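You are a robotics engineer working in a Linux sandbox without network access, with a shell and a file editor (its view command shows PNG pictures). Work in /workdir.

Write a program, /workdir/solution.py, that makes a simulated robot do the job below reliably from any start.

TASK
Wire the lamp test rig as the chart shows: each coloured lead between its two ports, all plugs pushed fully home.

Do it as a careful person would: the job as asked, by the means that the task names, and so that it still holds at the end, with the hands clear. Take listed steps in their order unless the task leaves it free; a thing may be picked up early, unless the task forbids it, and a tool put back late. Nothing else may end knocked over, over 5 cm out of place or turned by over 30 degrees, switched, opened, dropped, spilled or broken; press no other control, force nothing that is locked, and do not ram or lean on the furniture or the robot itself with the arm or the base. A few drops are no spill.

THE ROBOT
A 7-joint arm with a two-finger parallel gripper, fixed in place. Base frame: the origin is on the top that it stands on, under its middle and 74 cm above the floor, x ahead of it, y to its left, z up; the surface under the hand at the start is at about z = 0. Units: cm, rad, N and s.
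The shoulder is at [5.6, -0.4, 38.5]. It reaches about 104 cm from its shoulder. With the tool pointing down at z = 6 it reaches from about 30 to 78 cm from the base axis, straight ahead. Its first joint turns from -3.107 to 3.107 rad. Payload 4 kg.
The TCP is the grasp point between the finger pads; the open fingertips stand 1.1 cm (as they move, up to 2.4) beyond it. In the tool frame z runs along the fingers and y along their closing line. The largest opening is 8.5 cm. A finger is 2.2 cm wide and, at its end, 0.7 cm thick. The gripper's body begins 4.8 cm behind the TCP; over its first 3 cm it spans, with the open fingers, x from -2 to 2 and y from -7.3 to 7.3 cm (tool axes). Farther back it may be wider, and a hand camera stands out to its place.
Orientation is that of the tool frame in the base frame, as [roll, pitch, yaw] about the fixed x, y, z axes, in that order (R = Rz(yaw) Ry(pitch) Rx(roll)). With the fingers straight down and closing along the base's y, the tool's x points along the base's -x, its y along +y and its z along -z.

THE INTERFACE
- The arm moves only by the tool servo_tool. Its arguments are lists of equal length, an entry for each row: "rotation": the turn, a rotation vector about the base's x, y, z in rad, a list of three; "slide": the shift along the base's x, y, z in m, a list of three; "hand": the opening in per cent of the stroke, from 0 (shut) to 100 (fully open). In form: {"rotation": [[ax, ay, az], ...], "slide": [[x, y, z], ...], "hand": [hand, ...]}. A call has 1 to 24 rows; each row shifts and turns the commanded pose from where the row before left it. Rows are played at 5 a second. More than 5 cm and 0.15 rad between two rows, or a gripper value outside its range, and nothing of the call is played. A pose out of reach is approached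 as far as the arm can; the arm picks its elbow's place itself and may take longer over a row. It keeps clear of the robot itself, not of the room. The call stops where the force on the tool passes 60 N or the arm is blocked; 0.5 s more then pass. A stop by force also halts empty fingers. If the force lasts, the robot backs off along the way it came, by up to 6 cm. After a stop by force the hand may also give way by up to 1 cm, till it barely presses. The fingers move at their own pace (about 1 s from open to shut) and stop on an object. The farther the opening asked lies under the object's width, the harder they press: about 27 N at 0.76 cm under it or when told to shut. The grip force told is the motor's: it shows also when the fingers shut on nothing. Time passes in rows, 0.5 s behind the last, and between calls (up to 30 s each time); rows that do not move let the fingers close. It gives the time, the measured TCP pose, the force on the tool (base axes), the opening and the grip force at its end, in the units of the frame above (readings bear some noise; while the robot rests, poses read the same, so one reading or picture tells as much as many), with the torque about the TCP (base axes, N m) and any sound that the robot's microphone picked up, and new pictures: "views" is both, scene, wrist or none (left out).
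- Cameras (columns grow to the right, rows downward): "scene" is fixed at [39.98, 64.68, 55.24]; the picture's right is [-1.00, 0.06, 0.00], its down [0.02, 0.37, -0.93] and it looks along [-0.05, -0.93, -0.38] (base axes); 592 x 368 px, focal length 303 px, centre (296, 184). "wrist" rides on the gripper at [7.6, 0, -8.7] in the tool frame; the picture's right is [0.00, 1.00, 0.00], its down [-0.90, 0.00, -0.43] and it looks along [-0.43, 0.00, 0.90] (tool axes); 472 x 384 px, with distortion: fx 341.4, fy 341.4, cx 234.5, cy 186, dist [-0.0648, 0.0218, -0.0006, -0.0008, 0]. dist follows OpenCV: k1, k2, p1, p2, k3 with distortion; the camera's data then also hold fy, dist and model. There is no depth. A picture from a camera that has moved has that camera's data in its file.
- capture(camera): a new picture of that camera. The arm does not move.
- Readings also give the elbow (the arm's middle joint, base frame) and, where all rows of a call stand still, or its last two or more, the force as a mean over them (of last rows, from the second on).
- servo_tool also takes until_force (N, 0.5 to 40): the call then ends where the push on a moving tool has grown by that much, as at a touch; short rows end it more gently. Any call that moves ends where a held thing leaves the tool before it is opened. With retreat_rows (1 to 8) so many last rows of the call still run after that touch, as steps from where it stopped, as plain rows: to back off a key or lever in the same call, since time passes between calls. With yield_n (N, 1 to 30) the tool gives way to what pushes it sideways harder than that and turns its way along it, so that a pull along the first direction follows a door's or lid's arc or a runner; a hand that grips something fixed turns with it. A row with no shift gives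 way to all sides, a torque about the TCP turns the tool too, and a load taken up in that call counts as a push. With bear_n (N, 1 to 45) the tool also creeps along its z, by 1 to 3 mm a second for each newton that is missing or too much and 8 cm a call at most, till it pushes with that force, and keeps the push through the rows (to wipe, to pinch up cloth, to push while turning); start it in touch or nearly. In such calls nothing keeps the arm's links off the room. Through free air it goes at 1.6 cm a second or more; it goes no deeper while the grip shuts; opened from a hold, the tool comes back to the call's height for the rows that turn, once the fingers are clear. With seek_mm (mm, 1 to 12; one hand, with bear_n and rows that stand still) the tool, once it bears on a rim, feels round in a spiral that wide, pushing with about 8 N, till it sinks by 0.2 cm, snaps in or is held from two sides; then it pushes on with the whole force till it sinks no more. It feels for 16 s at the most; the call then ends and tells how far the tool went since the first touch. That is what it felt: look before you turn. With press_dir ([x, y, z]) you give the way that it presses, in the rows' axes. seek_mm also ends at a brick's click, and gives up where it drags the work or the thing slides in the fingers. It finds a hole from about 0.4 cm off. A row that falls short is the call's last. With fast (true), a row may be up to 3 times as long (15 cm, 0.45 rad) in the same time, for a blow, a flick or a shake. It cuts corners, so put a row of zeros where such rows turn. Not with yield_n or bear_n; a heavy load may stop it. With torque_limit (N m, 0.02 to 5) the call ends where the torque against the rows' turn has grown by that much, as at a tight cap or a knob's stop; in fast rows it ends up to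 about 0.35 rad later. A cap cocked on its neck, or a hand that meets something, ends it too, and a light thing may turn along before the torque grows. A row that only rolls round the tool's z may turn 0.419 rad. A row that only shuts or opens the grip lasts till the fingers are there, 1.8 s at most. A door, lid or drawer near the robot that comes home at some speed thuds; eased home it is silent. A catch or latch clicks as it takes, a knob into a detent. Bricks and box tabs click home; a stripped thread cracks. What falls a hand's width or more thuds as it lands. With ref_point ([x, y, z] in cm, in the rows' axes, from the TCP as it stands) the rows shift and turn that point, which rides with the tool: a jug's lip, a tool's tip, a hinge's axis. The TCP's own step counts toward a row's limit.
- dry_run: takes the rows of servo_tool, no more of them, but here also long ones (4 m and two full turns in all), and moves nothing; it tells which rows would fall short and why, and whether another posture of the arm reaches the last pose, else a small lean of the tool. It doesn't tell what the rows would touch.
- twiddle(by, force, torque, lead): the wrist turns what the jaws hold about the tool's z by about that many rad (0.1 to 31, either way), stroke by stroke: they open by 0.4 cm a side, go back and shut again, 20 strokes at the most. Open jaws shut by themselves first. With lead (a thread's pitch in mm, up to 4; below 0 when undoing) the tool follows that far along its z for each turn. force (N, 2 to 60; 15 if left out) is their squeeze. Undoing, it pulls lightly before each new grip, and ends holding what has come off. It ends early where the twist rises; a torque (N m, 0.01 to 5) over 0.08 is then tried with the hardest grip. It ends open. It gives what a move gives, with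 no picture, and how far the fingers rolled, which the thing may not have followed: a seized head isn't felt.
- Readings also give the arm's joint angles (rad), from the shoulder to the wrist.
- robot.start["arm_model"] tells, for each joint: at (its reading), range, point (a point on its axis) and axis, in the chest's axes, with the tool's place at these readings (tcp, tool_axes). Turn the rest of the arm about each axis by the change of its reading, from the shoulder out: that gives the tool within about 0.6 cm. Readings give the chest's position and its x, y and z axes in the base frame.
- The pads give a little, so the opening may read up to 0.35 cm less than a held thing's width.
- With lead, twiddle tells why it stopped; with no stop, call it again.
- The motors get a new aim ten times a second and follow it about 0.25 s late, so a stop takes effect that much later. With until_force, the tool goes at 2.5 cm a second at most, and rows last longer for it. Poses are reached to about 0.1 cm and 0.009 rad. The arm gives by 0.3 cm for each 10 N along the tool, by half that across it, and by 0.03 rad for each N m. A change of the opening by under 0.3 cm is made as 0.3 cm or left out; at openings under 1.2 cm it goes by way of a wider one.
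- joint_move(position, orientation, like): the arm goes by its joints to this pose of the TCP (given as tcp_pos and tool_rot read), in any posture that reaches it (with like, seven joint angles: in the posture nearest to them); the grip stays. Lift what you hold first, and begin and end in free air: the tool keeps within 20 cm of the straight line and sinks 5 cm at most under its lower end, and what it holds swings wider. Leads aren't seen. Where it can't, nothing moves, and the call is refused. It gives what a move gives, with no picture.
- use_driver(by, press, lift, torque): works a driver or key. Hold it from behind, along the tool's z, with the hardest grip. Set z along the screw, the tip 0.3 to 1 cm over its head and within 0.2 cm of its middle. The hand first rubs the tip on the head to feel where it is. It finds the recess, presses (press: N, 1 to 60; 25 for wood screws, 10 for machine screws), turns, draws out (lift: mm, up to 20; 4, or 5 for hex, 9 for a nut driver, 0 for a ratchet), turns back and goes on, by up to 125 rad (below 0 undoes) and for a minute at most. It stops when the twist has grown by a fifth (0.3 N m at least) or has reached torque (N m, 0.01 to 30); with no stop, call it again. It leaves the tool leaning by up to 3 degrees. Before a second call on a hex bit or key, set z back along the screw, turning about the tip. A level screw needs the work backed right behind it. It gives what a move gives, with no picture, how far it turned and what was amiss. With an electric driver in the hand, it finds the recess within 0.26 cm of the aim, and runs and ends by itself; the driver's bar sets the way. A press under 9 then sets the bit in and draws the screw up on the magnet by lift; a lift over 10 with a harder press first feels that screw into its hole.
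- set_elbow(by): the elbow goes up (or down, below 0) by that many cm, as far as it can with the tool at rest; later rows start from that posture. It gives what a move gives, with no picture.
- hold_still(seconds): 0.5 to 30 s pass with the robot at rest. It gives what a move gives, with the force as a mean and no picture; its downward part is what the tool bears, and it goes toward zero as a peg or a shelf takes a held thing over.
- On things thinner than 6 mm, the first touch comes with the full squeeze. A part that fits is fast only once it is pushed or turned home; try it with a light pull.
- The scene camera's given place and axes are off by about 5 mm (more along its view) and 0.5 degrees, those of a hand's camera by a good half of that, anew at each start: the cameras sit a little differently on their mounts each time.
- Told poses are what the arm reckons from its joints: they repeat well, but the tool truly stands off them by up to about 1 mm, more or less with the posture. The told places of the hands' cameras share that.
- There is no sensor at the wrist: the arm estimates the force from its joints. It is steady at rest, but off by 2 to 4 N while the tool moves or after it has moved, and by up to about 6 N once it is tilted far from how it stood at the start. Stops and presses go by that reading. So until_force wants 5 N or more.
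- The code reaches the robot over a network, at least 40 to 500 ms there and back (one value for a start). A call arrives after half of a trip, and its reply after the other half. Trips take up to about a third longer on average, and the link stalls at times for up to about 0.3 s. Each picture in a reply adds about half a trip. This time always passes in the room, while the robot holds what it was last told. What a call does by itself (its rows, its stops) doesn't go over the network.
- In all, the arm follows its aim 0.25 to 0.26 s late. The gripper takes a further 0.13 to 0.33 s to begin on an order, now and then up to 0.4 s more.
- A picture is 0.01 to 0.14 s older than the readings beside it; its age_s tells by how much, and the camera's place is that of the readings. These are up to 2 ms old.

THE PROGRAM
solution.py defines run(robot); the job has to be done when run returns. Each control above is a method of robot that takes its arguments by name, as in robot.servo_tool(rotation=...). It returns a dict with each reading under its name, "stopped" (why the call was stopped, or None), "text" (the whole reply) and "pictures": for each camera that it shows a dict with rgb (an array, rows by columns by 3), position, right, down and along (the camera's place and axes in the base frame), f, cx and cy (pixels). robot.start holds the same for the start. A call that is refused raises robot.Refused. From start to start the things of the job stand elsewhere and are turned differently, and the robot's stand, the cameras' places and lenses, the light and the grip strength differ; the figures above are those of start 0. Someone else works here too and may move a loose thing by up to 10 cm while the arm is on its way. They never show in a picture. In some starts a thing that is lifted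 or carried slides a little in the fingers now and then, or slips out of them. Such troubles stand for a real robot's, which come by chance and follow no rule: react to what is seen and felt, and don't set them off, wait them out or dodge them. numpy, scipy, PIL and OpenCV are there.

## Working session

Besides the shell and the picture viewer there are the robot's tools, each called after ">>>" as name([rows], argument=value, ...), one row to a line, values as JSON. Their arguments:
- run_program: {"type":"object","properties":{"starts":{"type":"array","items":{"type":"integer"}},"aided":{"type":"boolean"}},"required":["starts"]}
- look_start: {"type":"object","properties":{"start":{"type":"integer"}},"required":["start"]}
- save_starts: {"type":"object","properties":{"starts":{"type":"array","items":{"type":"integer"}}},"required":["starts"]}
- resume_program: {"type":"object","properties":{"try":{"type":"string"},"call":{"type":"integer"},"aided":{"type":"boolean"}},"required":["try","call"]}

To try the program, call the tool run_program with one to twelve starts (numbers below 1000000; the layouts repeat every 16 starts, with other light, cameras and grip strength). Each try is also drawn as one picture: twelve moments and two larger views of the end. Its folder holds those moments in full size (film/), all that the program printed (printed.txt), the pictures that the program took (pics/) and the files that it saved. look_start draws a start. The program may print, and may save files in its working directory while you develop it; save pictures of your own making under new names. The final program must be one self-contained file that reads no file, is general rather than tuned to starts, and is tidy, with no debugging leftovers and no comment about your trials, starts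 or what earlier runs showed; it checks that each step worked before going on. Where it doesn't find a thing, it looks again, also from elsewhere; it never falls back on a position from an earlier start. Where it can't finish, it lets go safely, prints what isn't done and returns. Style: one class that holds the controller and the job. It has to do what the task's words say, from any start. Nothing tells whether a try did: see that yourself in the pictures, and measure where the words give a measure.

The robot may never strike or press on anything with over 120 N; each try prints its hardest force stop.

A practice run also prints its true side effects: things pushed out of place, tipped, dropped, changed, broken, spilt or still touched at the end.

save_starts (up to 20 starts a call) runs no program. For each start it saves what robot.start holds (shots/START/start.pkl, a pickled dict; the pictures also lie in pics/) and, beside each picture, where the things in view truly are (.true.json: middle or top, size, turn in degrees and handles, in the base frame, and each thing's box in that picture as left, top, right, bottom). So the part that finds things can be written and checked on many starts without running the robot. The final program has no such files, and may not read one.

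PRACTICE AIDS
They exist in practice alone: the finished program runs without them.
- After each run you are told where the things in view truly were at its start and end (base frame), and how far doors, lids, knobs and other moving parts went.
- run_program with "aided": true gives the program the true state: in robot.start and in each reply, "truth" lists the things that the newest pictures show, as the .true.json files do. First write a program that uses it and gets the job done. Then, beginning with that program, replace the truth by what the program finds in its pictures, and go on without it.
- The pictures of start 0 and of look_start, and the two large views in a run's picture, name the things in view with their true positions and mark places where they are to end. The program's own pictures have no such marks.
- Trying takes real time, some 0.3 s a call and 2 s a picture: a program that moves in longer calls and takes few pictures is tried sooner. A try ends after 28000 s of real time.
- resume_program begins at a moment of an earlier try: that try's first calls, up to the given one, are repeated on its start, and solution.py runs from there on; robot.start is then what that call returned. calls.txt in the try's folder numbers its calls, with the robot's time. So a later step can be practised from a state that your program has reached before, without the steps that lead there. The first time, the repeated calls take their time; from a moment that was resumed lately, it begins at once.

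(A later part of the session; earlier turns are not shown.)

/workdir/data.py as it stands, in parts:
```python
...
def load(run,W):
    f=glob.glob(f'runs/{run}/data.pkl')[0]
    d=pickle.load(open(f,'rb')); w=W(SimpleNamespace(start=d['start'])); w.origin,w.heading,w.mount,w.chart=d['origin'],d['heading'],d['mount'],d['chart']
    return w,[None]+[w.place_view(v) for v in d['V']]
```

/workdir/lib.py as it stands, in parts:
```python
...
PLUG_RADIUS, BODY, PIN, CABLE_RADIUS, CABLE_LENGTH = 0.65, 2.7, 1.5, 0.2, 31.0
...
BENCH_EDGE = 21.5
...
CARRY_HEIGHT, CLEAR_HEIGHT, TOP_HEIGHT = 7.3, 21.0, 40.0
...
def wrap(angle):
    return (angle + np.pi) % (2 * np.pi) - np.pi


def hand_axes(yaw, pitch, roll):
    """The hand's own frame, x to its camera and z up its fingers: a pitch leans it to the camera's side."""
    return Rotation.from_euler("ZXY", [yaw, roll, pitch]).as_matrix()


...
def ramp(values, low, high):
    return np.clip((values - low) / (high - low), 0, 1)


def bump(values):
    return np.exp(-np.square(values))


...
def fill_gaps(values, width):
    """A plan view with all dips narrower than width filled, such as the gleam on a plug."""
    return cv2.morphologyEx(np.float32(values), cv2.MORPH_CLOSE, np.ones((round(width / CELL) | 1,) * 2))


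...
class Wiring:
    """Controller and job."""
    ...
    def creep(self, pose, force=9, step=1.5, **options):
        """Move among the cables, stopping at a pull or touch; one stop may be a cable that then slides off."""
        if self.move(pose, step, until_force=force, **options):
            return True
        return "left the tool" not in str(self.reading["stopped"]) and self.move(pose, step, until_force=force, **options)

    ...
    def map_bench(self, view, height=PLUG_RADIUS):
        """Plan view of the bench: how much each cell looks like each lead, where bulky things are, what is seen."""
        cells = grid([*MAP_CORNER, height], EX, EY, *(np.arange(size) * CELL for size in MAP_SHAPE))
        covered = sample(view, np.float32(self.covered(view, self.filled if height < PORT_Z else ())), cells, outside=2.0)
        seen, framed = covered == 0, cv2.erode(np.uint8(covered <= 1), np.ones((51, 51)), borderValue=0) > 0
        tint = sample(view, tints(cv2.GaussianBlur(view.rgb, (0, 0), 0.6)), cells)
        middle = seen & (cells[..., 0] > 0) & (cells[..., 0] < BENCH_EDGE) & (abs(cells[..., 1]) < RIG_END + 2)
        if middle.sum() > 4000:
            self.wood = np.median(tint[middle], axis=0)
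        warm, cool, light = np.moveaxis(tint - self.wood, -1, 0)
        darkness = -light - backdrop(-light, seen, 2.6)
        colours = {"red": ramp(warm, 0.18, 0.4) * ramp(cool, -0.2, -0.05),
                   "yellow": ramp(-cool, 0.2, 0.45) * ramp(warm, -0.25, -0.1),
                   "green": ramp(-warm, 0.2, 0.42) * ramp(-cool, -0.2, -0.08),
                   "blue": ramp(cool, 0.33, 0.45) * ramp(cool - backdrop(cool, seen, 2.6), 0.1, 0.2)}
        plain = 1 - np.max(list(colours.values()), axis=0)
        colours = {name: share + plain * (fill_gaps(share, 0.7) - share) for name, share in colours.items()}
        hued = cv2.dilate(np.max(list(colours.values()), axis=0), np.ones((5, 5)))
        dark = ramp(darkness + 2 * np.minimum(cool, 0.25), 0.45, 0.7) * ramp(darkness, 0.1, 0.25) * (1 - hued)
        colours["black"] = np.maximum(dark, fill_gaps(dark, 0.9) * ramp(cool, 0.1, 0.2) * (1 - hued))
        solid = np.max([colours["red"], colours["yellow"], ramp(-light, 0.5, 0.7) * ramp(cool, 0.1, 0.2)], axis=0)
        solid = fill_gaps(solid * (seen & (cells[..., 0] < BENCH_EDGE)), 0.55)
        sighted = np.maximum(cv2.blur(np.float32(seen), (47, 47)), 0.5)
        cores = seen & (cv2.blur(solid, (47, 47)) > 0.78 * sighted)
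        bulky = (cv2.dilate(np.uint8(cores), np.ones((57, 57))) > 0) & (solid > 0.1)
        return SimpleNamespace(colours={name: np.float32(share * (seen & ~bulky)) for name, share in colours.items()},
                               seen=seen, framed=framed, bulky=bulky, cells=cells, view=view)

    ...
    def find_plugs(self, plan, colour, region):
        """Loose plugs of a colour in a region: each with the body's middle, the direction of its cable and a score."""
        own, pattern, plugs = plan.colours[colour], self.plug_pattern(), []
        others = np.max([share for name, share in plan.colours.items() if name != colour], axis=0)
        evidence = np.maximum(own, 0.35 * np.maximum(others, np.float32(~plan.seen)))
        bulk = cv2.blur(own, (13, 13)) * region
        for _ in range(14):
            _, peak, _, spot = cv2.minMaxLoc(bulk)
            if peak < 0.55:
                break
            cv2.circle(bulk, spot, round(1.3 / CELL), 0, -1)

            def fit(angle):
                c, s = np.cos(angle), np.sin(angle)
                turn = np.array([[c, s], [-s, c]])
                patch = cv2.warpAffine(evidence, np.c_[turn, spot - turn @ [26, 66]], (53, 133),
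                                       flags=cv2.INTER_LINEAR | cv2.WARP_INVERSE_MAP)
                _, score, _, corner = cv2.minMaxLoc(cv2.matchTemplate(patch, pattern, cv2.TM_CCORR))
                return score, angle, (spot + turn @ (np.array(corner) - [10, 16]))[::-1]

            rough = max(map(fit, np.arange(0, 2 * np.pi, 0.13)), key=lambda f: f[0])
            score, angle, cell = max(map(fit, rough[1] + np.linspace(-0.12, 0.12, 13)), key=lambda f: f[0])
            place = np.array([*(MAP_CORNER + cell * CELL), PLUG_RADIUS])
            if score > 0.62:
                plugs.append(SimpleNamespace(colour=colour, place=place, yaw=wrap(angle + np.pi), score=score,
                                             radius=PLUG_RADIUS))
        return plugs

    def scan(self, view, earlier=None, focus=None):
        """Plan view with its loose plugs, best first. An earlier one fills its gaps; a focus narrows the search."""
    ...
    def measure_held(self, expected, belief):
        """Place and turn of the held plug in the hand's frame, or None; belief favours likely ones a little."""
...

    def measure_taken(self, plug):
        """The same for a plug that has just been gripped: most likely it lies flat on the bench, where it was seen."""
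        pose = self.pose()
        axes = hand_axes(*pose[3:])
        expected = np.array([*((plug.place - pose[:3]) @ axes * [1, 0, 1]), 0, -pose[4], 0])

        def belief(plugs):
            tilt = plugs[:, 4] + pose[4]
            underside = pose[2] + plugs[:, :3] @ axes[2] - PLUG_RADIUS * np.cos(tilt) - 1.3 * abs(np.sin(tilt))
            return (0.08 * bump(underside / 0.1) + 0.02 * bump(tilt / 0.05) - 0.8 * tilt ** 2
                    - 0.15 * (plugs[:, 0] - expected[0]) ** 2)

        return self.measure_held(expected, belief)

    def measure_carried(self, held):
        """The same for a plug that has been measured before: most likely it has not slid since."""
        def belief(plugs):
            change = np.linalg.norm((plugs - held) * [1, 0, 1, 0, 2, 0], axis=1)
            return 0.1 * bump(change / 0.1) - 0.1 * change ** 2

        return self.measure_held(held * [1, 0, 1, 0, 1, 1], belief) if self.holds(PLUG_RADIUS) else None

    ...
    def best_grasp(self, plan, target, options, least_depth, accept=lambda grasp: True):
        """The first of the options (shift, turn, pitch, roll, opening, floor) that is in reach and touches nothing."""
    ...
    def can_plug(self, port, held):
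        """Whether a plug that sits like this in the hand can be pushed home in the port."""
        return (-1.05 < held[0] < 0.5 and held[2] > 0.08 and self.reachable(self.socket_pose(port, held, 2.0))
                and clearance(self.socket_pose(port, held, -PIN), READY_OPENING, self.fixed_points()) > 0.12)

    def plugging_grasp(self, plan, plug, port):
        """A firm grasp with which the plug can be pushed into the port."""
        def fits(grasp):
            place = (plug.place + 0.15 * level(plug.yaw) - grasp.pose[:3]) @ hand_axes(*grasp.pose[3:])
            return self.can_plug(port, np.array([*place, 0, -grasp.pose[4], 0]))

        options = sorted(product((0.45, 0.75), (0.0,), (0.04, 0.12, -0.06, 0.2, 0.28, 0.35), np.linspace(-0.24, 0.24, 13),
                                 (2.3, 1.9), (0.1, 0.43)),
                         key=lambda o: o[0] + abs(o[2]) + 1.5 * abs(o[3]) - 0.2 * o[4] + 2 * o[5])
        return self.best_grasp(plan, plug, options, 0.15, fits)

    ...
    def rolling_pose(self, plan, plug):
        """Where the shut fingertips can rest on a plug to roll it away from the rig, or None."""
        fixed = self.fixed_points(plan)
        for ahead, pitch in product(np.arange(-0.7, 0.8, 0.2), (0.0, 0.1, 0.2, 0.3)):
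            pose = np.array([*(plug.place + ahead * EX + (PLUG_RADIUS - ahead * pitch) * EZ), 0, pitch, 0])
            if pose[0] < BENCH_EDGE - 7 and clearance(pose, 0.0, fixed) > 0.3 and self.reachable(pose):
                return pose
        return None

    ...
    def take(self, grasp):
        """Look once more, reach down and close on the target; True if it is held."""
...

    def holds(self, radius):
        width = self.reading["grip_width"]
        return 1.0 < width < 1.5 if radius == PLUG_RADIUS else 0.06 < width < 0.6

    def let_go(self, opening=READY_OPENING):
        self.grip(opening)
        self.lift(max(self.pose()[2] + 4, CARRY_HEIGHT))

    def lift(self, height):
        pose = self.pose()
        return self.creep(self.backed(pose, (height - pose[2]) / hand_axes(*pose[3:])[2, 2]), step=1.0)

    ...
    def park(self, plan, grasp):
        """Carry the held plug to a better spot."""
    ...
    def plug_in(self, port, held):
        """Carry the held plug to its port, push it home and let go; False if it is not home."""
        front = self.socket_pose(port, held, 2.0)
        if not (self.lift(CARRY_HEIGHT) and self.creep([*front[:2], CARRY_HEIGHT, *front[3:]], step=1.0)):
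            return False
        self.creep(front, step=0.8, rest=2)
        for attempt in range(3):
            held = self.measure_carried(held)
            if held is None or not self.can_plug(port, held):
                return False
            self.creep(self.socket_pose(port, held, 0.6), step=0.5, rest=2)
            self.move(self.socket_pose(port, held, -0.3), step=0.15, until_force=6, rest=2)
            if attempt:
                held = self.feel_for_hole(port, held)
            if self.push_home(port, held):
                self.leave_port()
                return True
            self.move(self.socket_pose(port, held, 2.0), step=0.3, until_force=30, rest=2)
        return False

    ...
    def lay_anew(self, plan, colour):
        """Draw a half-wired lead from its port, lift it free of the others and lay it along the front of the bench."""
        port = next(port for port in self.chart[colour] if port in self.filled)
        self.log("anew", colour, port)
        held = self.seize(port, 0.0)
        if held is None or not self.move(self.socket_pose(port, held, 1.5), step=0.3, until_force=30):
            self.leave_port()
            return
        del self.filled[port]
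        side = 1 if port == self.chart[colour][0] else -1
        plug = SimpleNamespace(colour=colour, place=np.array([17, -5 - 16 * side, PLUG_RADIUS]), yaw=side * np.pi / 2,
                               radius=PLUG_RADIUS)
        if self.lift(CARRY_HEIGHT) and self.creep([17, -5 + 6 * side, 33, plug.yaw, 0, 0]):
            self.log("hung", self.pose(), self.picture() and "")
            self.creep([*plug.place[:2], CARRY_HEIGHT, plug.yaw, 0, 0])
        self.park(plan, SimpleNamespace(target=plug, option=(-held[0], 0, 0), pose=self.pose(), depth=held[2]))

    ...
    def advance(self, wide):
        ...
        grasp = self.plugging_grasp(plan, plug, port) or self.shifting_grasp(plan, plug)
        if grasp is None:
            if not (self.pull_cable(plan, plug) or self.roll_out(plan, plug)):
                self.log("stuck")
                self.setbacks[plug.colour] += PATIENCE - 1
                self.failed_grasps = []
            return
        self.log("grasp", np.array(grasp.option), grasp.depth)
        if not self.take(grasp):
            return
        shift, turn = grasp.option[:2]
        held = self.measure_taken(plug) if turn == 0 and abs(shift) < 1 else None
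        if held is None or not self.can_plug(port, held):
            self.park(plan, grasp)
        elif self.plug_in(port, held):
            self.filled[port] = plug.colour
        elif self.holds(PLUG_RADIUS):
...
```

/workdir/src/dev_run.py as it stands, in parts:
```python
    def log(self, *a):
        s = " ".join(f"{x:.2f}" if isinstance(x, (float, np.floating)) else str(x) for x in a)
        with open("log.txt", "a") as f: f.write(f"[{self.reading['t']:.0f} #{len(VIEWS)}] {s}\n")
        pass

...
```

View /workdir/v/a.png

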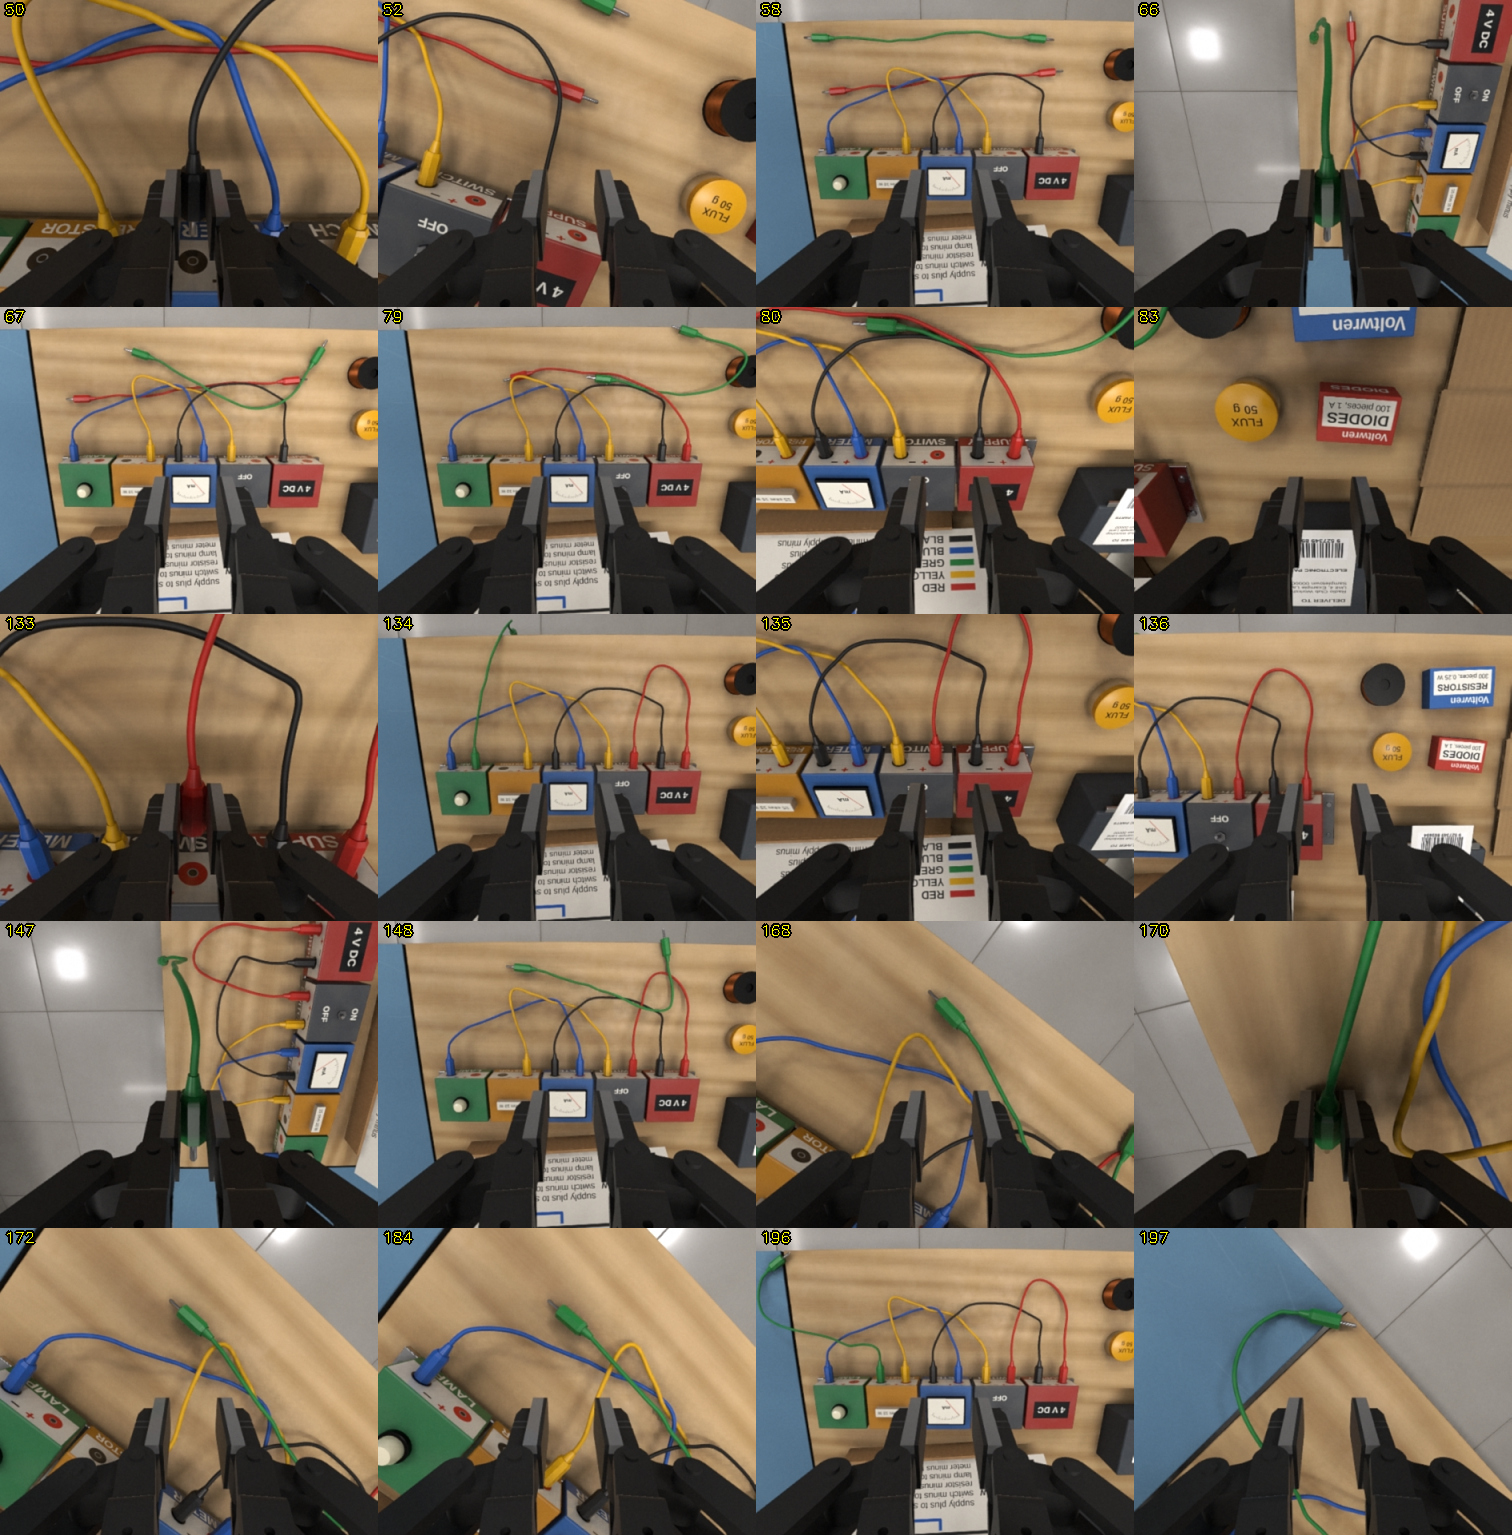

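```bash
cd /workdir && cp lib.py old/lib_prev.py && cat > ed.py <<'EOF'
def sub(p, a, b):
    p='src/'+p; s=open(p).read(); assert s.count(a)==1, (p, a, s.count(a)); open(p,'w').write(s.replace(a,b))
def cut(p, a, b, new):
    p='src/'+p; s=open(p).read(); i=s.index(a); j=s.index(b, i) if b else len(s); open(p,'w').write(s[:i]+new+s[j:])
EOF
python - <<'EOF'
from ed import *
cut('40_bench.py','        solid = np.max([colours["red"]','        return SimpleNamespace(colours=','''        grey = ramp(cool, 0.15, 0.25) * ramp(warm, -0.42, -0.32)
        solid = np.max([colours["red"], colours["yellow"], grey, ramp(-light, 0.5, 0.7) * ramp(cool, 0.1, 0.2)], axis=0)
        solid = fill_gaps(solid * (seen & (cells[..., 0] < BENCH_EDGE)), 0.55)
        sighted = np.maximum(cv2.blur(np.float32(seen), (47, 47)), 0.5)
        cores = seen & (cv2.blur(solid, (47, 47)) > 0.78 * sighted)
        bulky = (cv2.dilate(np.uint8(cores), np.ones((57, 57))) > 0) & (solid + colours["blue"] > 0.1)
''')
sub('40_bench.py','''yaw=wrap(angle + np.pi), score=score,
                                             radius=PLUG_RADIUS))''','''yaw=wrap(angle + np.pi), tilt=0.0,
                                             radius=PLUG_RADIUS, score=score))''')
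cut('45_measure.py','    def measure_taken','    def measure_carried','''    def measure_taken(self, plug):
        """The same for a plug that has just been gripped: most likely it rests on the bench as it was seen."""
        pose = self.pose()
        axes = hand_axes(*pose[3:])
        expected = np.array([*((plug.place - pose[:3]) @ axes * [1, 0, 1]), 0, plug.tilt - pose[4], 0])

        def belief(plugs):
            tilt, change = plugs[:, 4] + pose[4], plugs - expected
            underside = pose[2] + plugs[:, :3] @ axes[2] - PLUG_RADIUS * np.cos(tilt) - 1.3 * abs(np.sin(tilt))
            return (0.08 * bump(underside / 0.1) + 0.02 * bump(change[:, 4] / 0.05) - 0.8 * change[:, 4] ** 2
                    - 0.15 * change[:, 0] ** 2)

        return self.measure_held(expected, belief)

''')
sub('50_grasp.py','np.array([*place, 0, -grasp.pose[4], 0])','np.array([*place, 0, plug.tilt - grasp.pose[4], 0])')
cut('50_grasp.py','        options = sorted(product((0.45, 0.75)','        return self.best_grasp(plan, plug, options, 0.15, fits)','''        pitches = plug.tilt + np.array([0.04, 0.12, -0.06, 0.2, 0.28, 0.35])
        options = sorted(product((0.45, 0.75), (0.0,), pitches, np.linspace(-0.24, 0.24, 13), (2.3, 1.9), (0.1, 0.43)),
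                         key=lambda o: o[0] + abs(o[2] - plug.tilt) + 1.5 * abs(o[3]) - 0.2 * o[4] + 2 * o[5])
''')
sub('50_grasp.py','if pose[0] < BENCH_EDGE - 7 and clearance','if plug.place[0] < 5 and clearance')
sub('60_handle.py','    def holds(self, radius):','''    def pick_up(self, plan, grasp, port):
        """Take a plug; gives the grasp that holds it and its place in the hand, each None if there is none.

        Where its cable props it up at a slant that does not suit the port, it is taken again by a hand at that slant."""
        plug, (shift, turn) = grasp.target, grasp.option[:2]
        if not self.take(grasp):
            return None, None
        held = self.measure_taken(plug) if turn == 0 and abs(shift) < 1 else None
        if held is not None and plug.tilt == 0 and not self.can_plug(port, held):
            plug.tilt = held[4] + self.pose()[4]
            better = self.plugging_grasp(plan, plug, port) if abs(plug.tilt) > 0.1 else None
            if better:
                self.log("regrasp", plug.tilt, np.array(better.option))
                self.let_go(grasp.opening)
                return self.pick_up(plan, better, port)
        return grasp, held

    def holds(self, radius):''')
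cut('80_job.py','        if not self.take(grasp):','        if held is None or not self.can_plug','''        grasp, held = self.pick_up(plan, grasp, port)
        if grasp is None:
            return
''')
cut('70_insert.py','        side = 1 if port','        self.park(plan, SimpleNamespace','''        plug = SimpleNamespace(colour=colour, place=np.array([16.5, -20, PLUG_RADIUS]), yaw=np.pi / 2, radius=PLUG_RADIUS)
        if self.lift(CARRY_HEIGHT) and self.creep([16.5, 0, CABLE_LENGTH + 2, plug.yaw, 0, 0]):
            self.creep([*plug.place[:2], CARRY_HEIGHT, plug.yaw, 0, 0])
''')
EOF
./build.sh src/dev_run.py; cat > t_reg.py <<'EOF'
import sys,glob,importlib.util
from data import *
def mod(p):
    s=importlib.util.spec_from_file_location('m',p); m=importlib.util.module_from_spec(s); s.loader.exec_module(m); m.Wiring.log=lambda *a:None; return m
from multiprocessing import Pool
def job(run):
    A,B=mod('old/lib_prev.py'),mod('lib.py'); out=[]
    wa,V=load(run,A.Wiring); wb,_=load(run,B.Wiring)
    for i,v in enumerate(V):
        if i<10 or not v.on_hand or v.position[2]<20: continue
        wa.filled=wb.filled=v.filled
        pa,pb=wa.scan(v),wb.scan(v)
        f=lambda P:{(p.colour,round(p.place[0]),round(p.place[1])):round(p.score,2) for p in P.plugs}
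        a,b=f(pa),f(pb)
        near=lambda P:int((P.bulky&(abs(P.cells[...,1])<22)&(P.cells[...,0]>0)).sum())
        if set(a)!=set(b) or near(pb)>near(pa)+50: out.append(f"{run} {i} old {[(k,a[k]) for k in a if k not in b]} new {[(k,b[k]) for k in b if k not in a]} bulky {near(pa)} {near(pb)}")
    return out
if __name__=='__main__':
    runs=[f.split('/')[1] for p in sys.argv[1:] for f in sorted(glob.glob(f'runs/{p}/data.pkl'))]
    for o in Pool(8).map(job,runs): print('\n'.join(o[:8]), len(o))
EOF
nproc; time python t_reg.py '03*' '029*' '021_start[129]*' '022_start1*'
```

```text
2
 0
030_start8 72 old [(('red', 12, 8), 0.67)] new [] bulky 0 2455
030_start8 81 old [(('red', 7, -38), 0.74)] new [] bulky 0 0
030_start8 86 old [(('red', 7, -38), 0.74)] new [] bulky 0 0
030_start8 91 old [(('red', 7, -38), 0.74)] new [] bulky 0 0
030_start8 96 old [(('red', 7, -38), 0.74)] new [] bulky 0 0
030_start8 101 old [(('red', 7, -38), 0.74)] new [] bulky 0 0
030_start8 106 old [(('red', 7, -38), 0.75)] new [] bulky 0 0
030_start8 111 old [(('red', 7, -38), 0.74)] new [] bulky 0 0 10
029_start14 43 old [(('red', 7, -38), 0.75)] new [] bulky 0 0 1
 0
 0
 0
 0
 0
021_start15 11 old [(('red', 5, -37), 0.73)] new [] bulky 0 0 1
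 0
 0
 0
 0
022_start14 24 old [(('red', 7, -38), 0.75)] new [] bulky 0 0
022_start14 29 old [(('red', 7, -37), 0.75)] new [] bulky 0 0
022_start14 37 old [(('red', 7, -38), 0.75)] new [] bulky 0 0
022_start14 48 old [(('red', 7, -38), 0.75)] new [] bulky 0 0
022_start14 56 old [(('red', 7, -38), 0.75)] new [] bulky 0 0
022_start14 62 old [(('red', 7, -38), 0.75)] new [] bulky 0 0
022_start14 67 old [(('red', 7, -38), 0.75)] new [] bulky 0 0
022_start14 74 old [(('red', 7, -38), 0.76)] new [] bulky 0 0 47
real	7m47.186s
user	13m52.593s
sys	0m10.521s
```

>>> run_program(starts=[100,101,102,103,104,105,106,107])

```text
start 100: the program ran to its end; ended at 937 s after 414 calls; force stops 0; side effects: none; picture: runs/031_start100/film.png
truly, at the start (base frame, cm): red test lead middle [54.6, 30.8, 0.4]; red banana plug middle [58.5, 13.2, 0.7], turned 33.0 degrees; red banana plug middle [54.0, 48.9, 0.7], turned -166.0 degrees; yellow test lead middle [47.9, 31.3, 0.4]; yellow banana plug middle [53.8, 14.5, 1.0], turned -14.0 degrees; yellow banana plug middle [46.4, 49.3, 0.7], turned -174.0 degrees; green test lead middle [62.1, 29.8, 0.3]; green banana plug middle [61.5, 11.6, 0.7], turned -26.0 degrees; green banana plug middle [62.6, 47.9, 0.7], turned -49.0 degrees; blue test lead middle [48.9, 23.7, 0.3]; blue banana plug middle [46.4, 5.8, 0.7], turned -167.0 degrees; blue banana plug middle [51.5, 41.7, 0.7], turned -154.0 degrees; black test lead middle [55.2, 23.9, 0.3]; black banana plug middle [52.9, 5.9, 0.7], turned -29.0 degrees; black banana plug middle [57.7, 41.9, 0.7], turned -32.0 degrees; copper wire reel middle [58.0, -0.4, 1.6], turned 90.0 degrees
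truly, at the end (base frame, cm): red test lead middle [52.8, 16.3, 2.6]; red banana plug middle [44.6, 9.3, 4.2], turned -105.0 degrees; red banana plug middle [44.6, 18.1, 4.2], turned 12.0 degrees; yellow test lead middle [51.3, 28.8, 3.7]; yellow banana plug middle [44.6, 22.3, 4.2], turned -106.0 degrees; yellow banana plug middle [44.6, 35.7, 4.2], turned -60.0 degrees; green test lead middle [54.2, 41.7, 2.3]; green banana plug middle [44.6, 39.9, 4.2], turned -60.0 degrees; green banana plug middle [44.6, 44.5, 4.2], turned 85.0 degrees; blue test lead middle [51.7, 36.2, 2.6]; blue banana plug middle [44.6, 26.9, 4.2], turned 90.0 degrees; blue banana plug middle [44.6, 48.7, 4.2], turned 90.0 degrees; black test lead middle [52.8, 22.3, 2.4]; black banana plug middle [44.6, 13.5, 4.2], turned 90.0 degrees; black banana plug middle [44.6, 31.1, 4.2], turned 80.0 degrees; wiring chart middle [20.1, 31.8, 15.4], turned 82.0 degrees
Done: all leads are wired as the chart shows, and all plugs are home.

start 101: the program ran to its end; ended at 1099 s after 457 calls; force stops 0; side effects: none; picture: runs/031_start101/film.png
truly, at the start (base frame, cm): red test lead middle [59.0, -14.2, 0.3]; red banana plug middle [59.0, -32.4, 0.7], turned 12.0 degrees; red banana plug middle [59.0, 3.9, 0.7], turned 6.0 degrees; yellow test lead middle [52.6, -13.7, 0.3]; yellow banana plug middle [52.9, -31.8, 0.7], turned -170.0 degrees; yellow banana plug middle [52.3, 4.4, 0.7], turned -32.0 degrees; green test lead middle [66.9, -12.9, 0.3]; green banana plug middle [66.7, -31.0, 0.7], turned -23.0 degrees; green banana plug middle [67.2, 5.3, 0.7], turned -53.0 degrees; blue test lead middle [55.9, -18.0, 0.3]; blue banana plug middle [55.9, -36.2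, 0.7], turned 150.0 degrees; blue banana plug middle [55.9, 0.1, 0.7], turned 179.0 degrees; black test lead middle [63.2, -17.2, 0.3]; black banana plug middle [63.1, -35.4, 0.7], turned -23.0 degrees; black banana plug middle [63.2, 0.9, 0.7], turned -52.0 degrees; wiring chart middle [25.3, -18.1, 15.4], turned 88.0 degrees
truly, at the end (base frame, cm): red test lead middle [58.2, -28.4, 3.4]; yellow test lead middle [56.8, -17.0, 3.6]; yellow banana plug middle [49.6, -22.7, 4.2], turned 160.0 degrees; yellow banana plug middle [49.6, -9.3, 4.2], turned -88.0 degrees; green test lead middle [59.2, -3.3, 2.3]; green banana plug middle [49.6, -5.1, 4.2], turned 7.0 degrees; green banana plug middle [49.6, -0.5, 4.2], turned -92.0 degrees; blue test lead middle [55.9, -9.3, 2.3]; blue banana plug middle [49.6, -18.1, 4.2], turned 111.0 degrees; blue banana plug middle [49.6, 3.7, 4.2], turned 89.0 degrees; black test lead middle [57.6, -24.3, 2.4]; black banana plug middle [49.6, -13.9, 4.2], turned -84.0 degrees; wiring chart middle [25.3, -18.1, 15.4], turned 88.0 degrees
Done: all leads are wired as the chart shows, and all plugs are home.

start 102: the program ran to its end; ended at 813 s after 379 calls; force stops 0; side effects: none; picture: runs/031_start102/film.png
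truly, at the start (base frame, cm): red test lead middle [16.4, 60.0, 0.3]; red banana plug middle [29.2, 47.1, 0.7], turned 57.0 degrees; red banana plug middle [3.5, 72.8, 0.7], turned 51.0 degrees; yellow test lead middle [13.3, 52.9, 0.3]; yellow banana plug middle [25.7, 39.7, 0.7], turned -127.0 degrees; yellow banana plug middle [0.8, 66.1, 0.7], turned 10.0 degrees; green test lead middle [24.2, 63.9, 0.3]; green banana plug middle [37.0, 51.0, 0.7], turned 22.0 degrees; green banana plug middle [11.4, 76.8, 0.7], turned -7.0 degrees; blue test lead middle [15.2, 55.7, 0.3]; blue banana plug middle [27.6, 42.5, 0.7], turned -126.0 degrees; blue banana plug middle [2.8, 69.0, 0.7], turned -127.0 degrees; black test lead middle [23.3, 59.3, 0.3]; black banana plug middle [36.1, 46.4, 0.7], turned 22.0 degrees; black banana plug middle [10.5, 72.2, 0.7], turned -7.0 degrees; wiring chart middle [-5.9, 37.9, 15.4], turned 135.0 degrees
truly, at the end (base frame, cm): red test lead middle [28.8, 47.8, 2.3]; red banana plug middle [24.9, 38.1, 4.2], turned 161.0 degrees; red banana plug middle [18.7, 44.3, 4.2], turned 116.0 degrees; yellow test lead middle [15.2, 59.9, 2.6]; yellow banana plug middle [15.7, 47.3, 4.2], turned 136.0 degrees; yellow banana plug middle [6.2, 56.8, 4.2], turned -43.0 degrees; green test lead middle [8.8, 67.8, 2.3]; green banana plug middle [3.3, 59.7, 4.2], turned 150.0 degrees; green banana plug middle [0.0, 63.0, 4.2], turned 130.0 degrees; blue test lead middle [10.7, 61.9, 2.3]; blue banana plug middle [12.5, 50.5, 4.2], turned 156.0 degrees; blue banana plug middle [-2.9, 65.9, 4.2], turned 135.0 degrees; black test lead middle [22.1, 52.8, 2.6]; black banana plug middle [22.0, 41.1, 4.2], turned -179.0 degrees; black banana plug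 middle [9.5, 53.5, 4.2], turned 118.0 degrees; wiring chart middle [-5.9, 37.9, 15.4], turned 135.0 degrees
Done: all leads are wired as the chart shows, and all plugs are home.

start 103: the program ran to its end; ended at 1118 s after 494 calls; force stops 0; side effects: none; picture: runs/031_start103/film.png
truly, at the start (base frame, cm): red test lead middle [14.2, 59.0, 0.3]; red banana plug middle [32.3, 59.0, 0.7], turned 102.0 degrees; red banana plug middle [-3.9, 59.0, 0.7], turned 96.0 degrees; yellow test lead middle [19.3, 51.2, 0.3]; yellow banana plug middle [37.4, 50.3, 0.7], turned -83.0 degrees; yellow banana plug middle [1.2, 52.1, 0.7], turned 54.0 degrees; green test lead middle [13.0, 65.9, 0.3]; green banana plug middle [31.1, 66.1, 0.7], turned 68.0 degrees; green banana plug middle [-5.2, 65.7, 0.7], turned 39.0 degrees; blue test lead middle [13.9, 55.1, 0.3]; blue banana plug middle [32.0, 55.1, 0.7], turned -79.0 degrees; blue banana plug middle [-4.3, 55.2, 0.7], turned -80.0 degrees; black test lead middle [17.7, 62.1, 0.3]; black banana plug middle [35.9, 62.1, 0.7], turned 65.0 degrees; black banana plug middle [-0.5, 62.1, 0.7], turned 37.0 degrees; wiring chart middle [18.0, 30.3, 15.4], turned 180.0 degrees
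truly, at the end (base frame, cm): red test lead middle [31.7, 59.1, 2.2]; red banana plug middle [35.7, 49.6, 4.2], turned -1.0 degrees; red banana plug middle [26.9, 49.6, 4.2], turned -179.0 degrees; yellow test lead middle [13.2, 57.8, 2.7]; yellow banana plug middle [22.7, 49.6, 4.2], turned -88.0 degrees; yellow banana plug middle [9.3, 49.6, 4.2], turned 1.0 degrees; green test lead middle [3.5, 59.2, 2.5]; green banana plug middle [5.1, 49.6, 4.2], turned -91.0 degrees; green banana plug middle [0.5, 49.6, 4.2], turned 35.0 degrees; blue test lead middle [7.5, 57.5, 2.6]; blue banana plug middle [18.1, 49.6, 4.2], turned -180.0 degrees; blue banana plug middle [-3.7, 49.6, 4.2], turned 93.0 degrees; black test lead middle [22.9, 58.4, 2.8]; black banana plug middle [31.5, 49.6, 4.2], turned -99.0 degrees; black banana plug middle [13.9, 49.6, 4.2], turned -1.0 degrees; wiring chart middle [18.0, 30.3, 15.4], turned 180.0 degrees
Done: all leads are wired as the chart shows, and all plugs are home.

start 104: the program ran to its end; ended at 1037 s after 458 calls; force stops 0; side effects: none; picture: runs/031_start104/film.png
truly, at the start (base frame, cm): red test lead middle [15.7, 60.9, 0.3]; red banana plug middle [28.6, 48.1, 0.7], turned 45.0 degrees; red banana plug middle [2.8, 73.6, 0.7], turned 44.0 degrees; yellow test lead middle [14.1, 52.3, 0.3]; yellow banana plug middle [27.0, 39.5, 0.7], turned -126.0 degrees; yellow banana plug middle [1.2, 65.1, 0.7], turned 12.0 degrees; green test lead middle [21.2, 66.6, 0.3]; green banana plug middle [33.9, 53.7, 0.7], turned 22.0 degrees; green banana plug middle [8.5, 79.6, 0.7], turned -7.0 degrees; blue test lead middle [19.5, 55.2, 0.3]; blue banana plug middle [32.4, 42.4, 0.7], turned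 -115.0 degrees; blue banana plug middle [6.6, 68.0, 0.7], turned -124.0 degrees; black test lead middle [19.6, 62.2, 0.3]; black banana plug middle [32.6, 49.6, 0.7], turned 23.0 degrees; black banana plug middle [6.6, 74.9, 0.7], turned -6.0 degrees; address label middle [30.4, 19.8, 7.5], turned 135.0 degrees
truly, at the end (base frame, cm): red test lead middle [26.2, 49.1, 2.9]; red banana plug middle [24.9, 38.1, 4.2], turned -138.0 degrees; red banana plug middle [18.7, 44.3, 4.2], turned -130.0 degrees; yellow test lead middle [16.9, 54.9, 3.6]; yellow banana plug middle [15.7, 47.3, 4.2], turned -46.0 degrees; yellow banana plug middle [6.3, 56.8, 4.2], turned 120.0 degrees; green test lead middle [8.7, 67.9, 2.2]; green banana plug middle [3.3, 59.7, 4.2], turned -81.0 degrees; green banana plug middle [0.0, 63.0, 4.2], turned 128.0 degrees; blue test lead middle [10.8, 62.4, 2.5]; blue banana plug middle [12.5, 50.5, 4.2], turned -176.0 degrees; blue banana plug middle [-2.9, 65.9, 4.2], turned 135.0 degrees; black test lead middle [22.9, 51.9, 2.8]; black banana plug middle [22.0, 41.1, 4.2], turned -101.0 degrees; black banana plug middle [9.6, 53.5, 4.2], turned 125.0 degrees; wiring chart middle [-8.4, 36.2, 15.4], turned 139.0 degrees
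Done: all leads are wired as the chart shows, and all plugs are home.

start 105: the program ran to its end; ended at 1196 s after 582 calls; force stops 0; side effects: none; picture: runs/031_start105/film.png
truly, at the start (base frame, cm): red test lead middle [14.2, 59.0, 0.3]; red banana plug middle [32.3, 59.0, 0.7], turned 102.0 degrees; red banana plug middle [-3.9, 59.0, 0.7], turned 96.0 degrees; yellow test lead middle [14.7, 51.5, 0.3]; yellow banana plug middle [32.8, 51.6, 0.7], turned -80.0 degrees; yellow banana plug middle [-3.5, 51.4, 0.7], turned 57.0 degrees; green test lead middle [15.9, 66.7, 0.3]; green banana plug middle [34.0, 67.6, 0.7], turned 70.0 degrees; green banana plug middle [-2.3, 65.8, 0.7], turned 41.0 degrees; blue test lead middle [18.0, 55.9, 0.3]; blue banana plug middle [36.1, 55.9, 0.7], turned -120.0 degrees; blue banana plug middle [-0.1, 55.9, 0.7], turned -91.0 degrees; black test lead middle [17.7, 62.1, 0.3]; black banana plug middle [35.9, 62.1, 0.7], turned 65.0 degrees; black banana plug middle [-0.5, 62.1, 0.7], turned 37.0 degrees; address label middle [52.5, 40.5, 7.5], turned -180.0 degrees
truly, at the end (base frame, cm): red test lead middle [31.6, 59.2, 2.4]; red banana plug middle [35.7, 49.6, 4.2], turned -45.0 degrees; red banana plug middle [26.9, 49.6, 4.2], turned 94.0 degrees; yellow test lead middle [16.3, 58.9, 2.9]; yellow banana plug middle [22.7, 49.6, 4.2], turned 180.0 degrees; yellow banana plug middle [9.3, 49.6, 4.2], turned -144.0 degrees; green test lead middle [3.1, 59.2, 2.4]; green banana plug middle [5.1, 49.6, 4.2], turned -126.0 degrees; green banana plug middle [0.5, 49.6, 4.2], turned 0.0 degrees; blue test lead middle [6.4, 50.8, 5.8]; blue banana plug middle [18.1, 49.6, 4.2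], turned -178.0 degrees; blue banana plug middle [-3.7, 49.6, 4.2], turned -179.0 degrees; black test lead middle [22.8, 58.4, 2.6]; black banana plug middle [31.5, 49.6, 4.2], turned -134.0 degrees; black banana plug middle [13.9, 49.6, 4.2], turned 28.0 degrees; wiring chart middle [23.4, 26.4, 15.4], turned -177.0 degrees
Done: all leads are wired as the chart shows, and all plugs are home.

start 106: the program ran to its end; ended at 998 s after 430 calls; force stops 0; side effects: none; picture: runs/031_start106/film.png
truly, at the start (base frame, cm): red test lead middle [14.2, 59.0, 0.3]; red banana plug middle [32.3, 59.0, 0.7], turned 102.0 degrees; red banana plug middle [-3.9, 59.0, 0.7], turned 96.0 degrees; yellow test lead middle [14.6, 51.9, 0.3]; yellow banana plug middle [32.7, 52.9, 0.7], turned -77.0 degrees; yellow banana plug middle [-3.6, 50.9, 0.7], turned 60.0 degrees; green test lead middle [11.7, 66.2, 0.3]; green banana plug middle [29.8, 66.2, 0.7], turned 67.0 degrees; green banana plug middle [-6.5, 66.2, 0.7], turned 38.0 degrees; blue test lead middle [16.1, 55.8, 0.3]; blue banana plug middle [34.3, 56.0, 0.7], turned -78.0 degrees; blue banana plug middle [-2.0, 55.6, 0.7], turned -79.0 degrees; black test lead middle [19.3, 63.6, 0.3]; black banana plug middle [37.4, 63.8, 0.7], turned 68.0 degrees; black banana plug middle [1.1, 63.3, 0.7], turned 39.0 degrees; address label middle [52.5, 40.5, 7.5], turned -180.0 degrees
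truly, at the end (base frame, cm): red test lead middle [31.6, 59.1, 2.3]; red banana plug middle [35.7, 49.6, 4.2], turned -68.0 degrees; red banana plug middle [26.9, 49.6, 4.2], turned -176.0 degrees; yellow test lead middle [14.7, 58.3, 2.9]; yellow banana plug middle [22.7, 49.6, 4.2], turned -3.0 degrees; yellow banana plug middle [9.3, 49.6, 4.2], turned 2.0 degrees; green test lead middle [3.3, 59.2, 2.3]; green banana plug middle [5.1, 49.6, 4.2], turned 76.0 degrees; green banana plug middle [0.5, 49.6, 4.2], turned 175.0 degrees; blue test lead middle [8.8, 56.3, 2.3]; blue banana plug middle [18.1, 49.6, 4.2], turned -178.0 degrees; blue banana plug middle [-3.7, 49.6, 4.2], turned 180.0 degrees; black test lead middle [22.8, 58.3, 2.4]; black banana plug middle [31.5, 49.6, 4.2], turned -160.0 degrees; black banana plug middle [13.9, 49.6, 4.2], turned 5.0 degrees; wiring chart middle [23.3, 25.1, 15.4], turned -176.0 degrees
Done: all leads are wired as the chart shows, and all plugs are home.

start 107: the program ran to its end; ended at 879 s after 375 calls; force stops 0; side effects: none; picture: runs/031_start107/film.png
truly, at the start (base frame, cm): red test lead middle [14.2, 59.0, 0.3]; red banana plug middle [32.3, 59.0, 0.7], turned 102.0 degrees; red banana plug middle [-3.9, 59.0, 0.7], turned 96.0 degrees; yellow test lead middle [14.0, 51.6, 0.3]; yellow banana plug middle [32.1, 50.5, 0.7], turned -84.0 degrees; yellow banana plug middle [-4.1, 52.6, 0.7], turned 53.0 degrees; green test lead middle [19.0, 66.6, 0.3]; green banana plug middle [37.1, 67.1, 0.7], turned 69.0 degrees; green banana plug middle [0.8, 66.2, 0.7], turned 40.0 degrees; blue test lead middle [21.5, 54.7, 0.3]; blue banana plug middle [39.7, 54.7, 0.7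], turned -79.0 degrees; blue banana plug middle [3.4, 54.7, 0.7], turned -80.0 degrees; black test lead middle [15.6, 62.6, 0.3]; black banana plug middle [33.8, 62.1, 0.7], turned 66.0 degrees; black banana plug middle [-2.5, 63.1, 0.7], turned 37.0 degrees; wiring chart middle [19.6, 22.8, 15.4], turned 177.0 degrees
truly, at the end (base frame, cm): red test lead middle [31.6, 59.2, 2.4]; red banana plug middle [35.7, 49.6, 4.2], turned -22.0 degrees; red banana plug middle [26.9, 49.6, 4.2], turned -179.0 degrees; yellow test lead middle [16.9, 58.6, 2.1]; yellow banana plug middle [22.7, 49.6, 4.2], turned -179.0 degrees; yellow banana plug middle [9.3, 49.6, 4.2], turned 2.0 degrees; green test lead middle [3.2, 59.2, 2.3]; green banana plug middle [5.1, 49.6, 4.2], turned -84.0 degrees; green banana plug middle [0.5, 49.6, 4.2], turned 96.0 degrees; blue test lead middle [7.4, 57.6, 2.5]; blue banana plug middle [18.1, 49.6, 4.2], turned -62.0 degrees; blue banana plug middle [-3.7, 49.6, 4.2], turned 180.0 degrees; black test lead middle [23.5, 58.2, 2.6]; black banana plug middle [31.5, 49.6, 4.2], turned -2.0 degrees; black banana plug middle [13.9, 49.6, 4.2], turned -35.0 degrees; wiring chart middle [19.6, 22.8, 15.4], turned 177.0 degrees
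Done: all leads are wired as the chart shows, and all plugs are home.
```

```bash
cd /workdir && python sm.py '031_*' | cut -c1-260
```

```text
031_start100 home [-1.41 -0.01  0.02] [0.06 0.04 0.04] margin 0.83 spot 0.66 settle 0.83 
  #11 yel3(10,-14,2.1;0.86) <26:24/1.16 28:24/1.22 30:27/1.24> MISS stop( it sank and bears agai 3,-7,4.0) seek <26:20/1.04 28:22/1.09 30:24/1.12> MISS stop( it sank and bears agai 2,-7,3.9) seek <20:14/1.08 22:17/1.09 24:14/1.56> OK 
  #18 yel6(3,21,-1.1;0.88) pull 
  #20 yel6(10,15,-0.9;0.86) park yel6 blu4 blu9 bla5 bla1 red0 red2 gre8 
  #63 gre7(18,-12,1.7;0.87) OK gaps {3: -0.0, 6: -0.03, 4: -0.0, 9: -0. 
  filled 10 t=937
031_start101 home [-1.48  0.03 -0.03] [0.05 0.04 0.06] margin 0.76 spot 0.78 settle 0.85 yel6 
  #16 yel3(3,-18,1.0;0.85) park yel3 blu4 
  #29 blu9(8,18,-1.6;0.89) stop(F 8,18,0.9) take failed 0.89 1.00 
  #32 blu9(8,18,-1.6;0.89) stop(F 8,18,0.9) take failed 0.88 1.00 
  #35 blu9(9,18,-1.6;0.89) park 
  #38 blu9(8,21,-1.6;0.89) stop(F 8,21,0.5) OK 
  #43 bla5(15,17,-1.2;0.88) <20:19/1.15 22:21/1.19 24:18/1.61> OK bla1 
  #53 red0(10,-16,1.6;0.83) park red0 
  #63 red2(12,9,-1.4;0.77) stop(F 11,10,0.7) take failed 1.25 0.28 
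  #66 red2(12,9,-1.4;0.72) pull stop( the held thing left th 11,2,2.2) red2 gre8 
  #78 gre7(18,-12,1.8;0.87) OK gaps {6: 0.03, 3: -0.0, 4: 0.03, 9: 0.03 
  filled 10 t=1099
031_start102 home [-1.42 -0.02  0.02] [0.03 0.02 0.03] margin 1.07 spot 0.76 settle 0.75 
  #11 yel6(4,17,-1.6;0.89) stop(F 3,7,4.0) OK 
  #16 yel3(2,-19,1.1;0.90) pull yel3 blu4 
  #28 blu9(8,18,-1.6;0.89) stop(F 8,18,0.5) OK bla5 bla1 
  #43 red0(10,-16,1.6;0.85) stop(F 10,-16,0.5) OK 
  #48 red2(11,9,-1.4;0.76) park red2 gre8 
  #61 gre7(18,-12,1.8;0.88) OK gaps {6: -0.06, 3: -0.03, 4: -0.03, 9: - 
  filled 10 t=813
031_start103 home [-1.44  0.02 -0.02] [0.05 0.04 0.04] margin 0.7 spot 0.76 settle 0.85 yel6 
  #16 yel3(2,-21,1.2;0.80) pull stop(F 4,-13,0.9) take failed 0.65 2.31 
  #18 yel3(2,-21,1.2;0.79) pull stop(F 5,-13,0.5) stop(F 13,-8,0.6) 
  #20 yel3(7,-14,0.6;0.87) stop(F 5,-15,0.9) park stop(F 5,-12,0.3) yel3 
  #28 blu4(8,-16,1.6;0.89) stop(F 8,-15,0.9) take failed 0.93 0.97 blu9 blu4 bla5 bla1 red0 gre8 
  #67 gre7(17,-12,1.7;0.87) OK gaps {6: -0.03, 3: -0.06, 9: 0.03, 4: -0 anew red 0 park red0 
  #90 red2(15,9,-1.5;0.81) OK gaps {6: -0.06, 3: -0.06, 9: -0.09, 4: - 
  filled 10 t=1118
031_start104 home [-1.39 -0.    0.02] [0.06 0.03 0.04] margin 0.85 spot 0.72 settle 0.83 yel3 
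  #17 yel6(3,17,-0.9;0.85) pull yel6 blu4 blu9 bla5 bla1 red0 
  #49 red2(11,9,-1.4;0.72) pull stop(F 13,-7,2.0) stop(F 13,-7,2.0) 
  #51 red2(12,7,-1.4;0.72) stop( the held thing left th 12,7,0.4) stop(F 6,-7,7.2) stop(F 6,-8,7.2) park 
  #55 red2(15,3,-1.5;0.83) stop(F 8,-7,7.3) stop(F 6,-7,7.4) park red2 
  #64 gre8(19,21,-1.5;0.88) pull 
  #66 gre8(15,15,-2.2;0.88) park gre8 
  #74 gre7(19,-11,1.8;0.88) OK gaps {3: -0.0, 6: 0.06, 4: -0.0, 9: -0.0 
  filled 10 t=1037
031_start105 home [-1.42  0.    0.  ] [0.09 0.02 0.02] margin 0.95 spot 0.84 settle 0.81 
  #11 yel3(3,-17,1.6;0.87) pull take failed -0.04 0.00 blu4 blu9 
  #23 yel3(3,-17,1.6;0.86) roll [  2.41 -16.64   1.3    0.     0.   rolled [  6.29 -16.86   1.23  -0.    -0. yel3 
  #30 yel6(4,19,-1.0;0.81) pull stop(F 13,12,1.9) stop(F 13,12,1.8) stop(F 11,12,10.4) stop(F 10,12,11.2) snagged 
  #32 yel6(10,15,-0.8;0.78) <22:20/1.06 24:21/1.12 26:25/1.13> MISS stop( it sank and bears agai 2,7,3.6) seek OK stop(F 2,7,13.1) stop(F 2,7,13.5) snagged bla5 bla1 red0 red2 
  #58 gre8(17,18,-1.5;0.88) <20:19/1.13 22:22/1.15 24:24/1.15> MISS stop(F 2,16,3.6) stop(F 2,16,3.6) stop( it sank and bears agai 2,16,3.8) seek <24:20/1.18 26:24/1.19 28:25/1.20> MISS stop(F 3,16,3.8) stop( it sank and bears agai 2,16,3.8) seek <22:19/1.09 2
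  #65 gre7(19,-11,1.7;0.87) OK gaps {4: 0.06, 9: 0.12, 3: -0.03, 6: -0. reseat 8 0.24 <26:21/1.38 28:23/1.40 30:25/1.42> MISS gaps {4: 0.03, 9: 0.09, 3: -0.03, 6: -0. reseat 8 0.21 <26:23/1.39 28:24/1.41 30:26/1.47> MISS gaps {4: 0.06, 9: 0.15, 3: -0.03, 6: -0
  filled 10 t=1196
031_start106 home [-1.46 -0.01  0.  ] [0.03 0.02 0.03] margin 1.05 spot 0.85 settle 0.85 yel3 
  #16 yel6(2,19,-1.1;0.87) pull stop(F 5,15,0.6) take failed 0.28 0.00 
  #18 yel6(2,19,-1.0;0.85) pull yel6 blu4 
  #30 blu9(8,19,-1.7;0.89) stop(F 8,19,0.8) park stop( the held thing left th 8,19,2.2) fell 
  #34 blu9(8,19,-1.7;0.89) stop(F 8,19,1.1) take failed 0.85 1.80 
  #37 blu9(8,19,-1.7;0.89) stop(F 8,20,0.7) park stop(F 8,23,0.7) blu9 bla5 bla1 red0 
  #61 red2(12,9,-1.4;0.77) park stop(F 15,0,0.4) red2 gre8 
  #74 gre7(18,-12,1.7;0.87) OK gaps {3: -0.03, 6: -0.03, 4: -0.0, 9: -0 
  filled 10 t=998
031_start107 home [-1.42 -0.02 -0.01] [0.03 0.06 0.05] margin 0.74 spot 0.81 settle 0.85 yel6 
  #16 yel3(2,-18,1.0;0.80) pull yel3 blu4 blu9 bla5 bla1 red0 
  #48 red2(13,8,-1.3;0.80) pull red2 
  #55 gre8(18,15,-1.5;0.87) <20:19/0.91 22:20/0.97 24:17/1.42> OK 
  #60 gre7(18,-12,1.8;0.86) OK gaps {6: -0.03, 3: -0.03, 4: -0.09, 9: - 
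  filled 10 t=878
```

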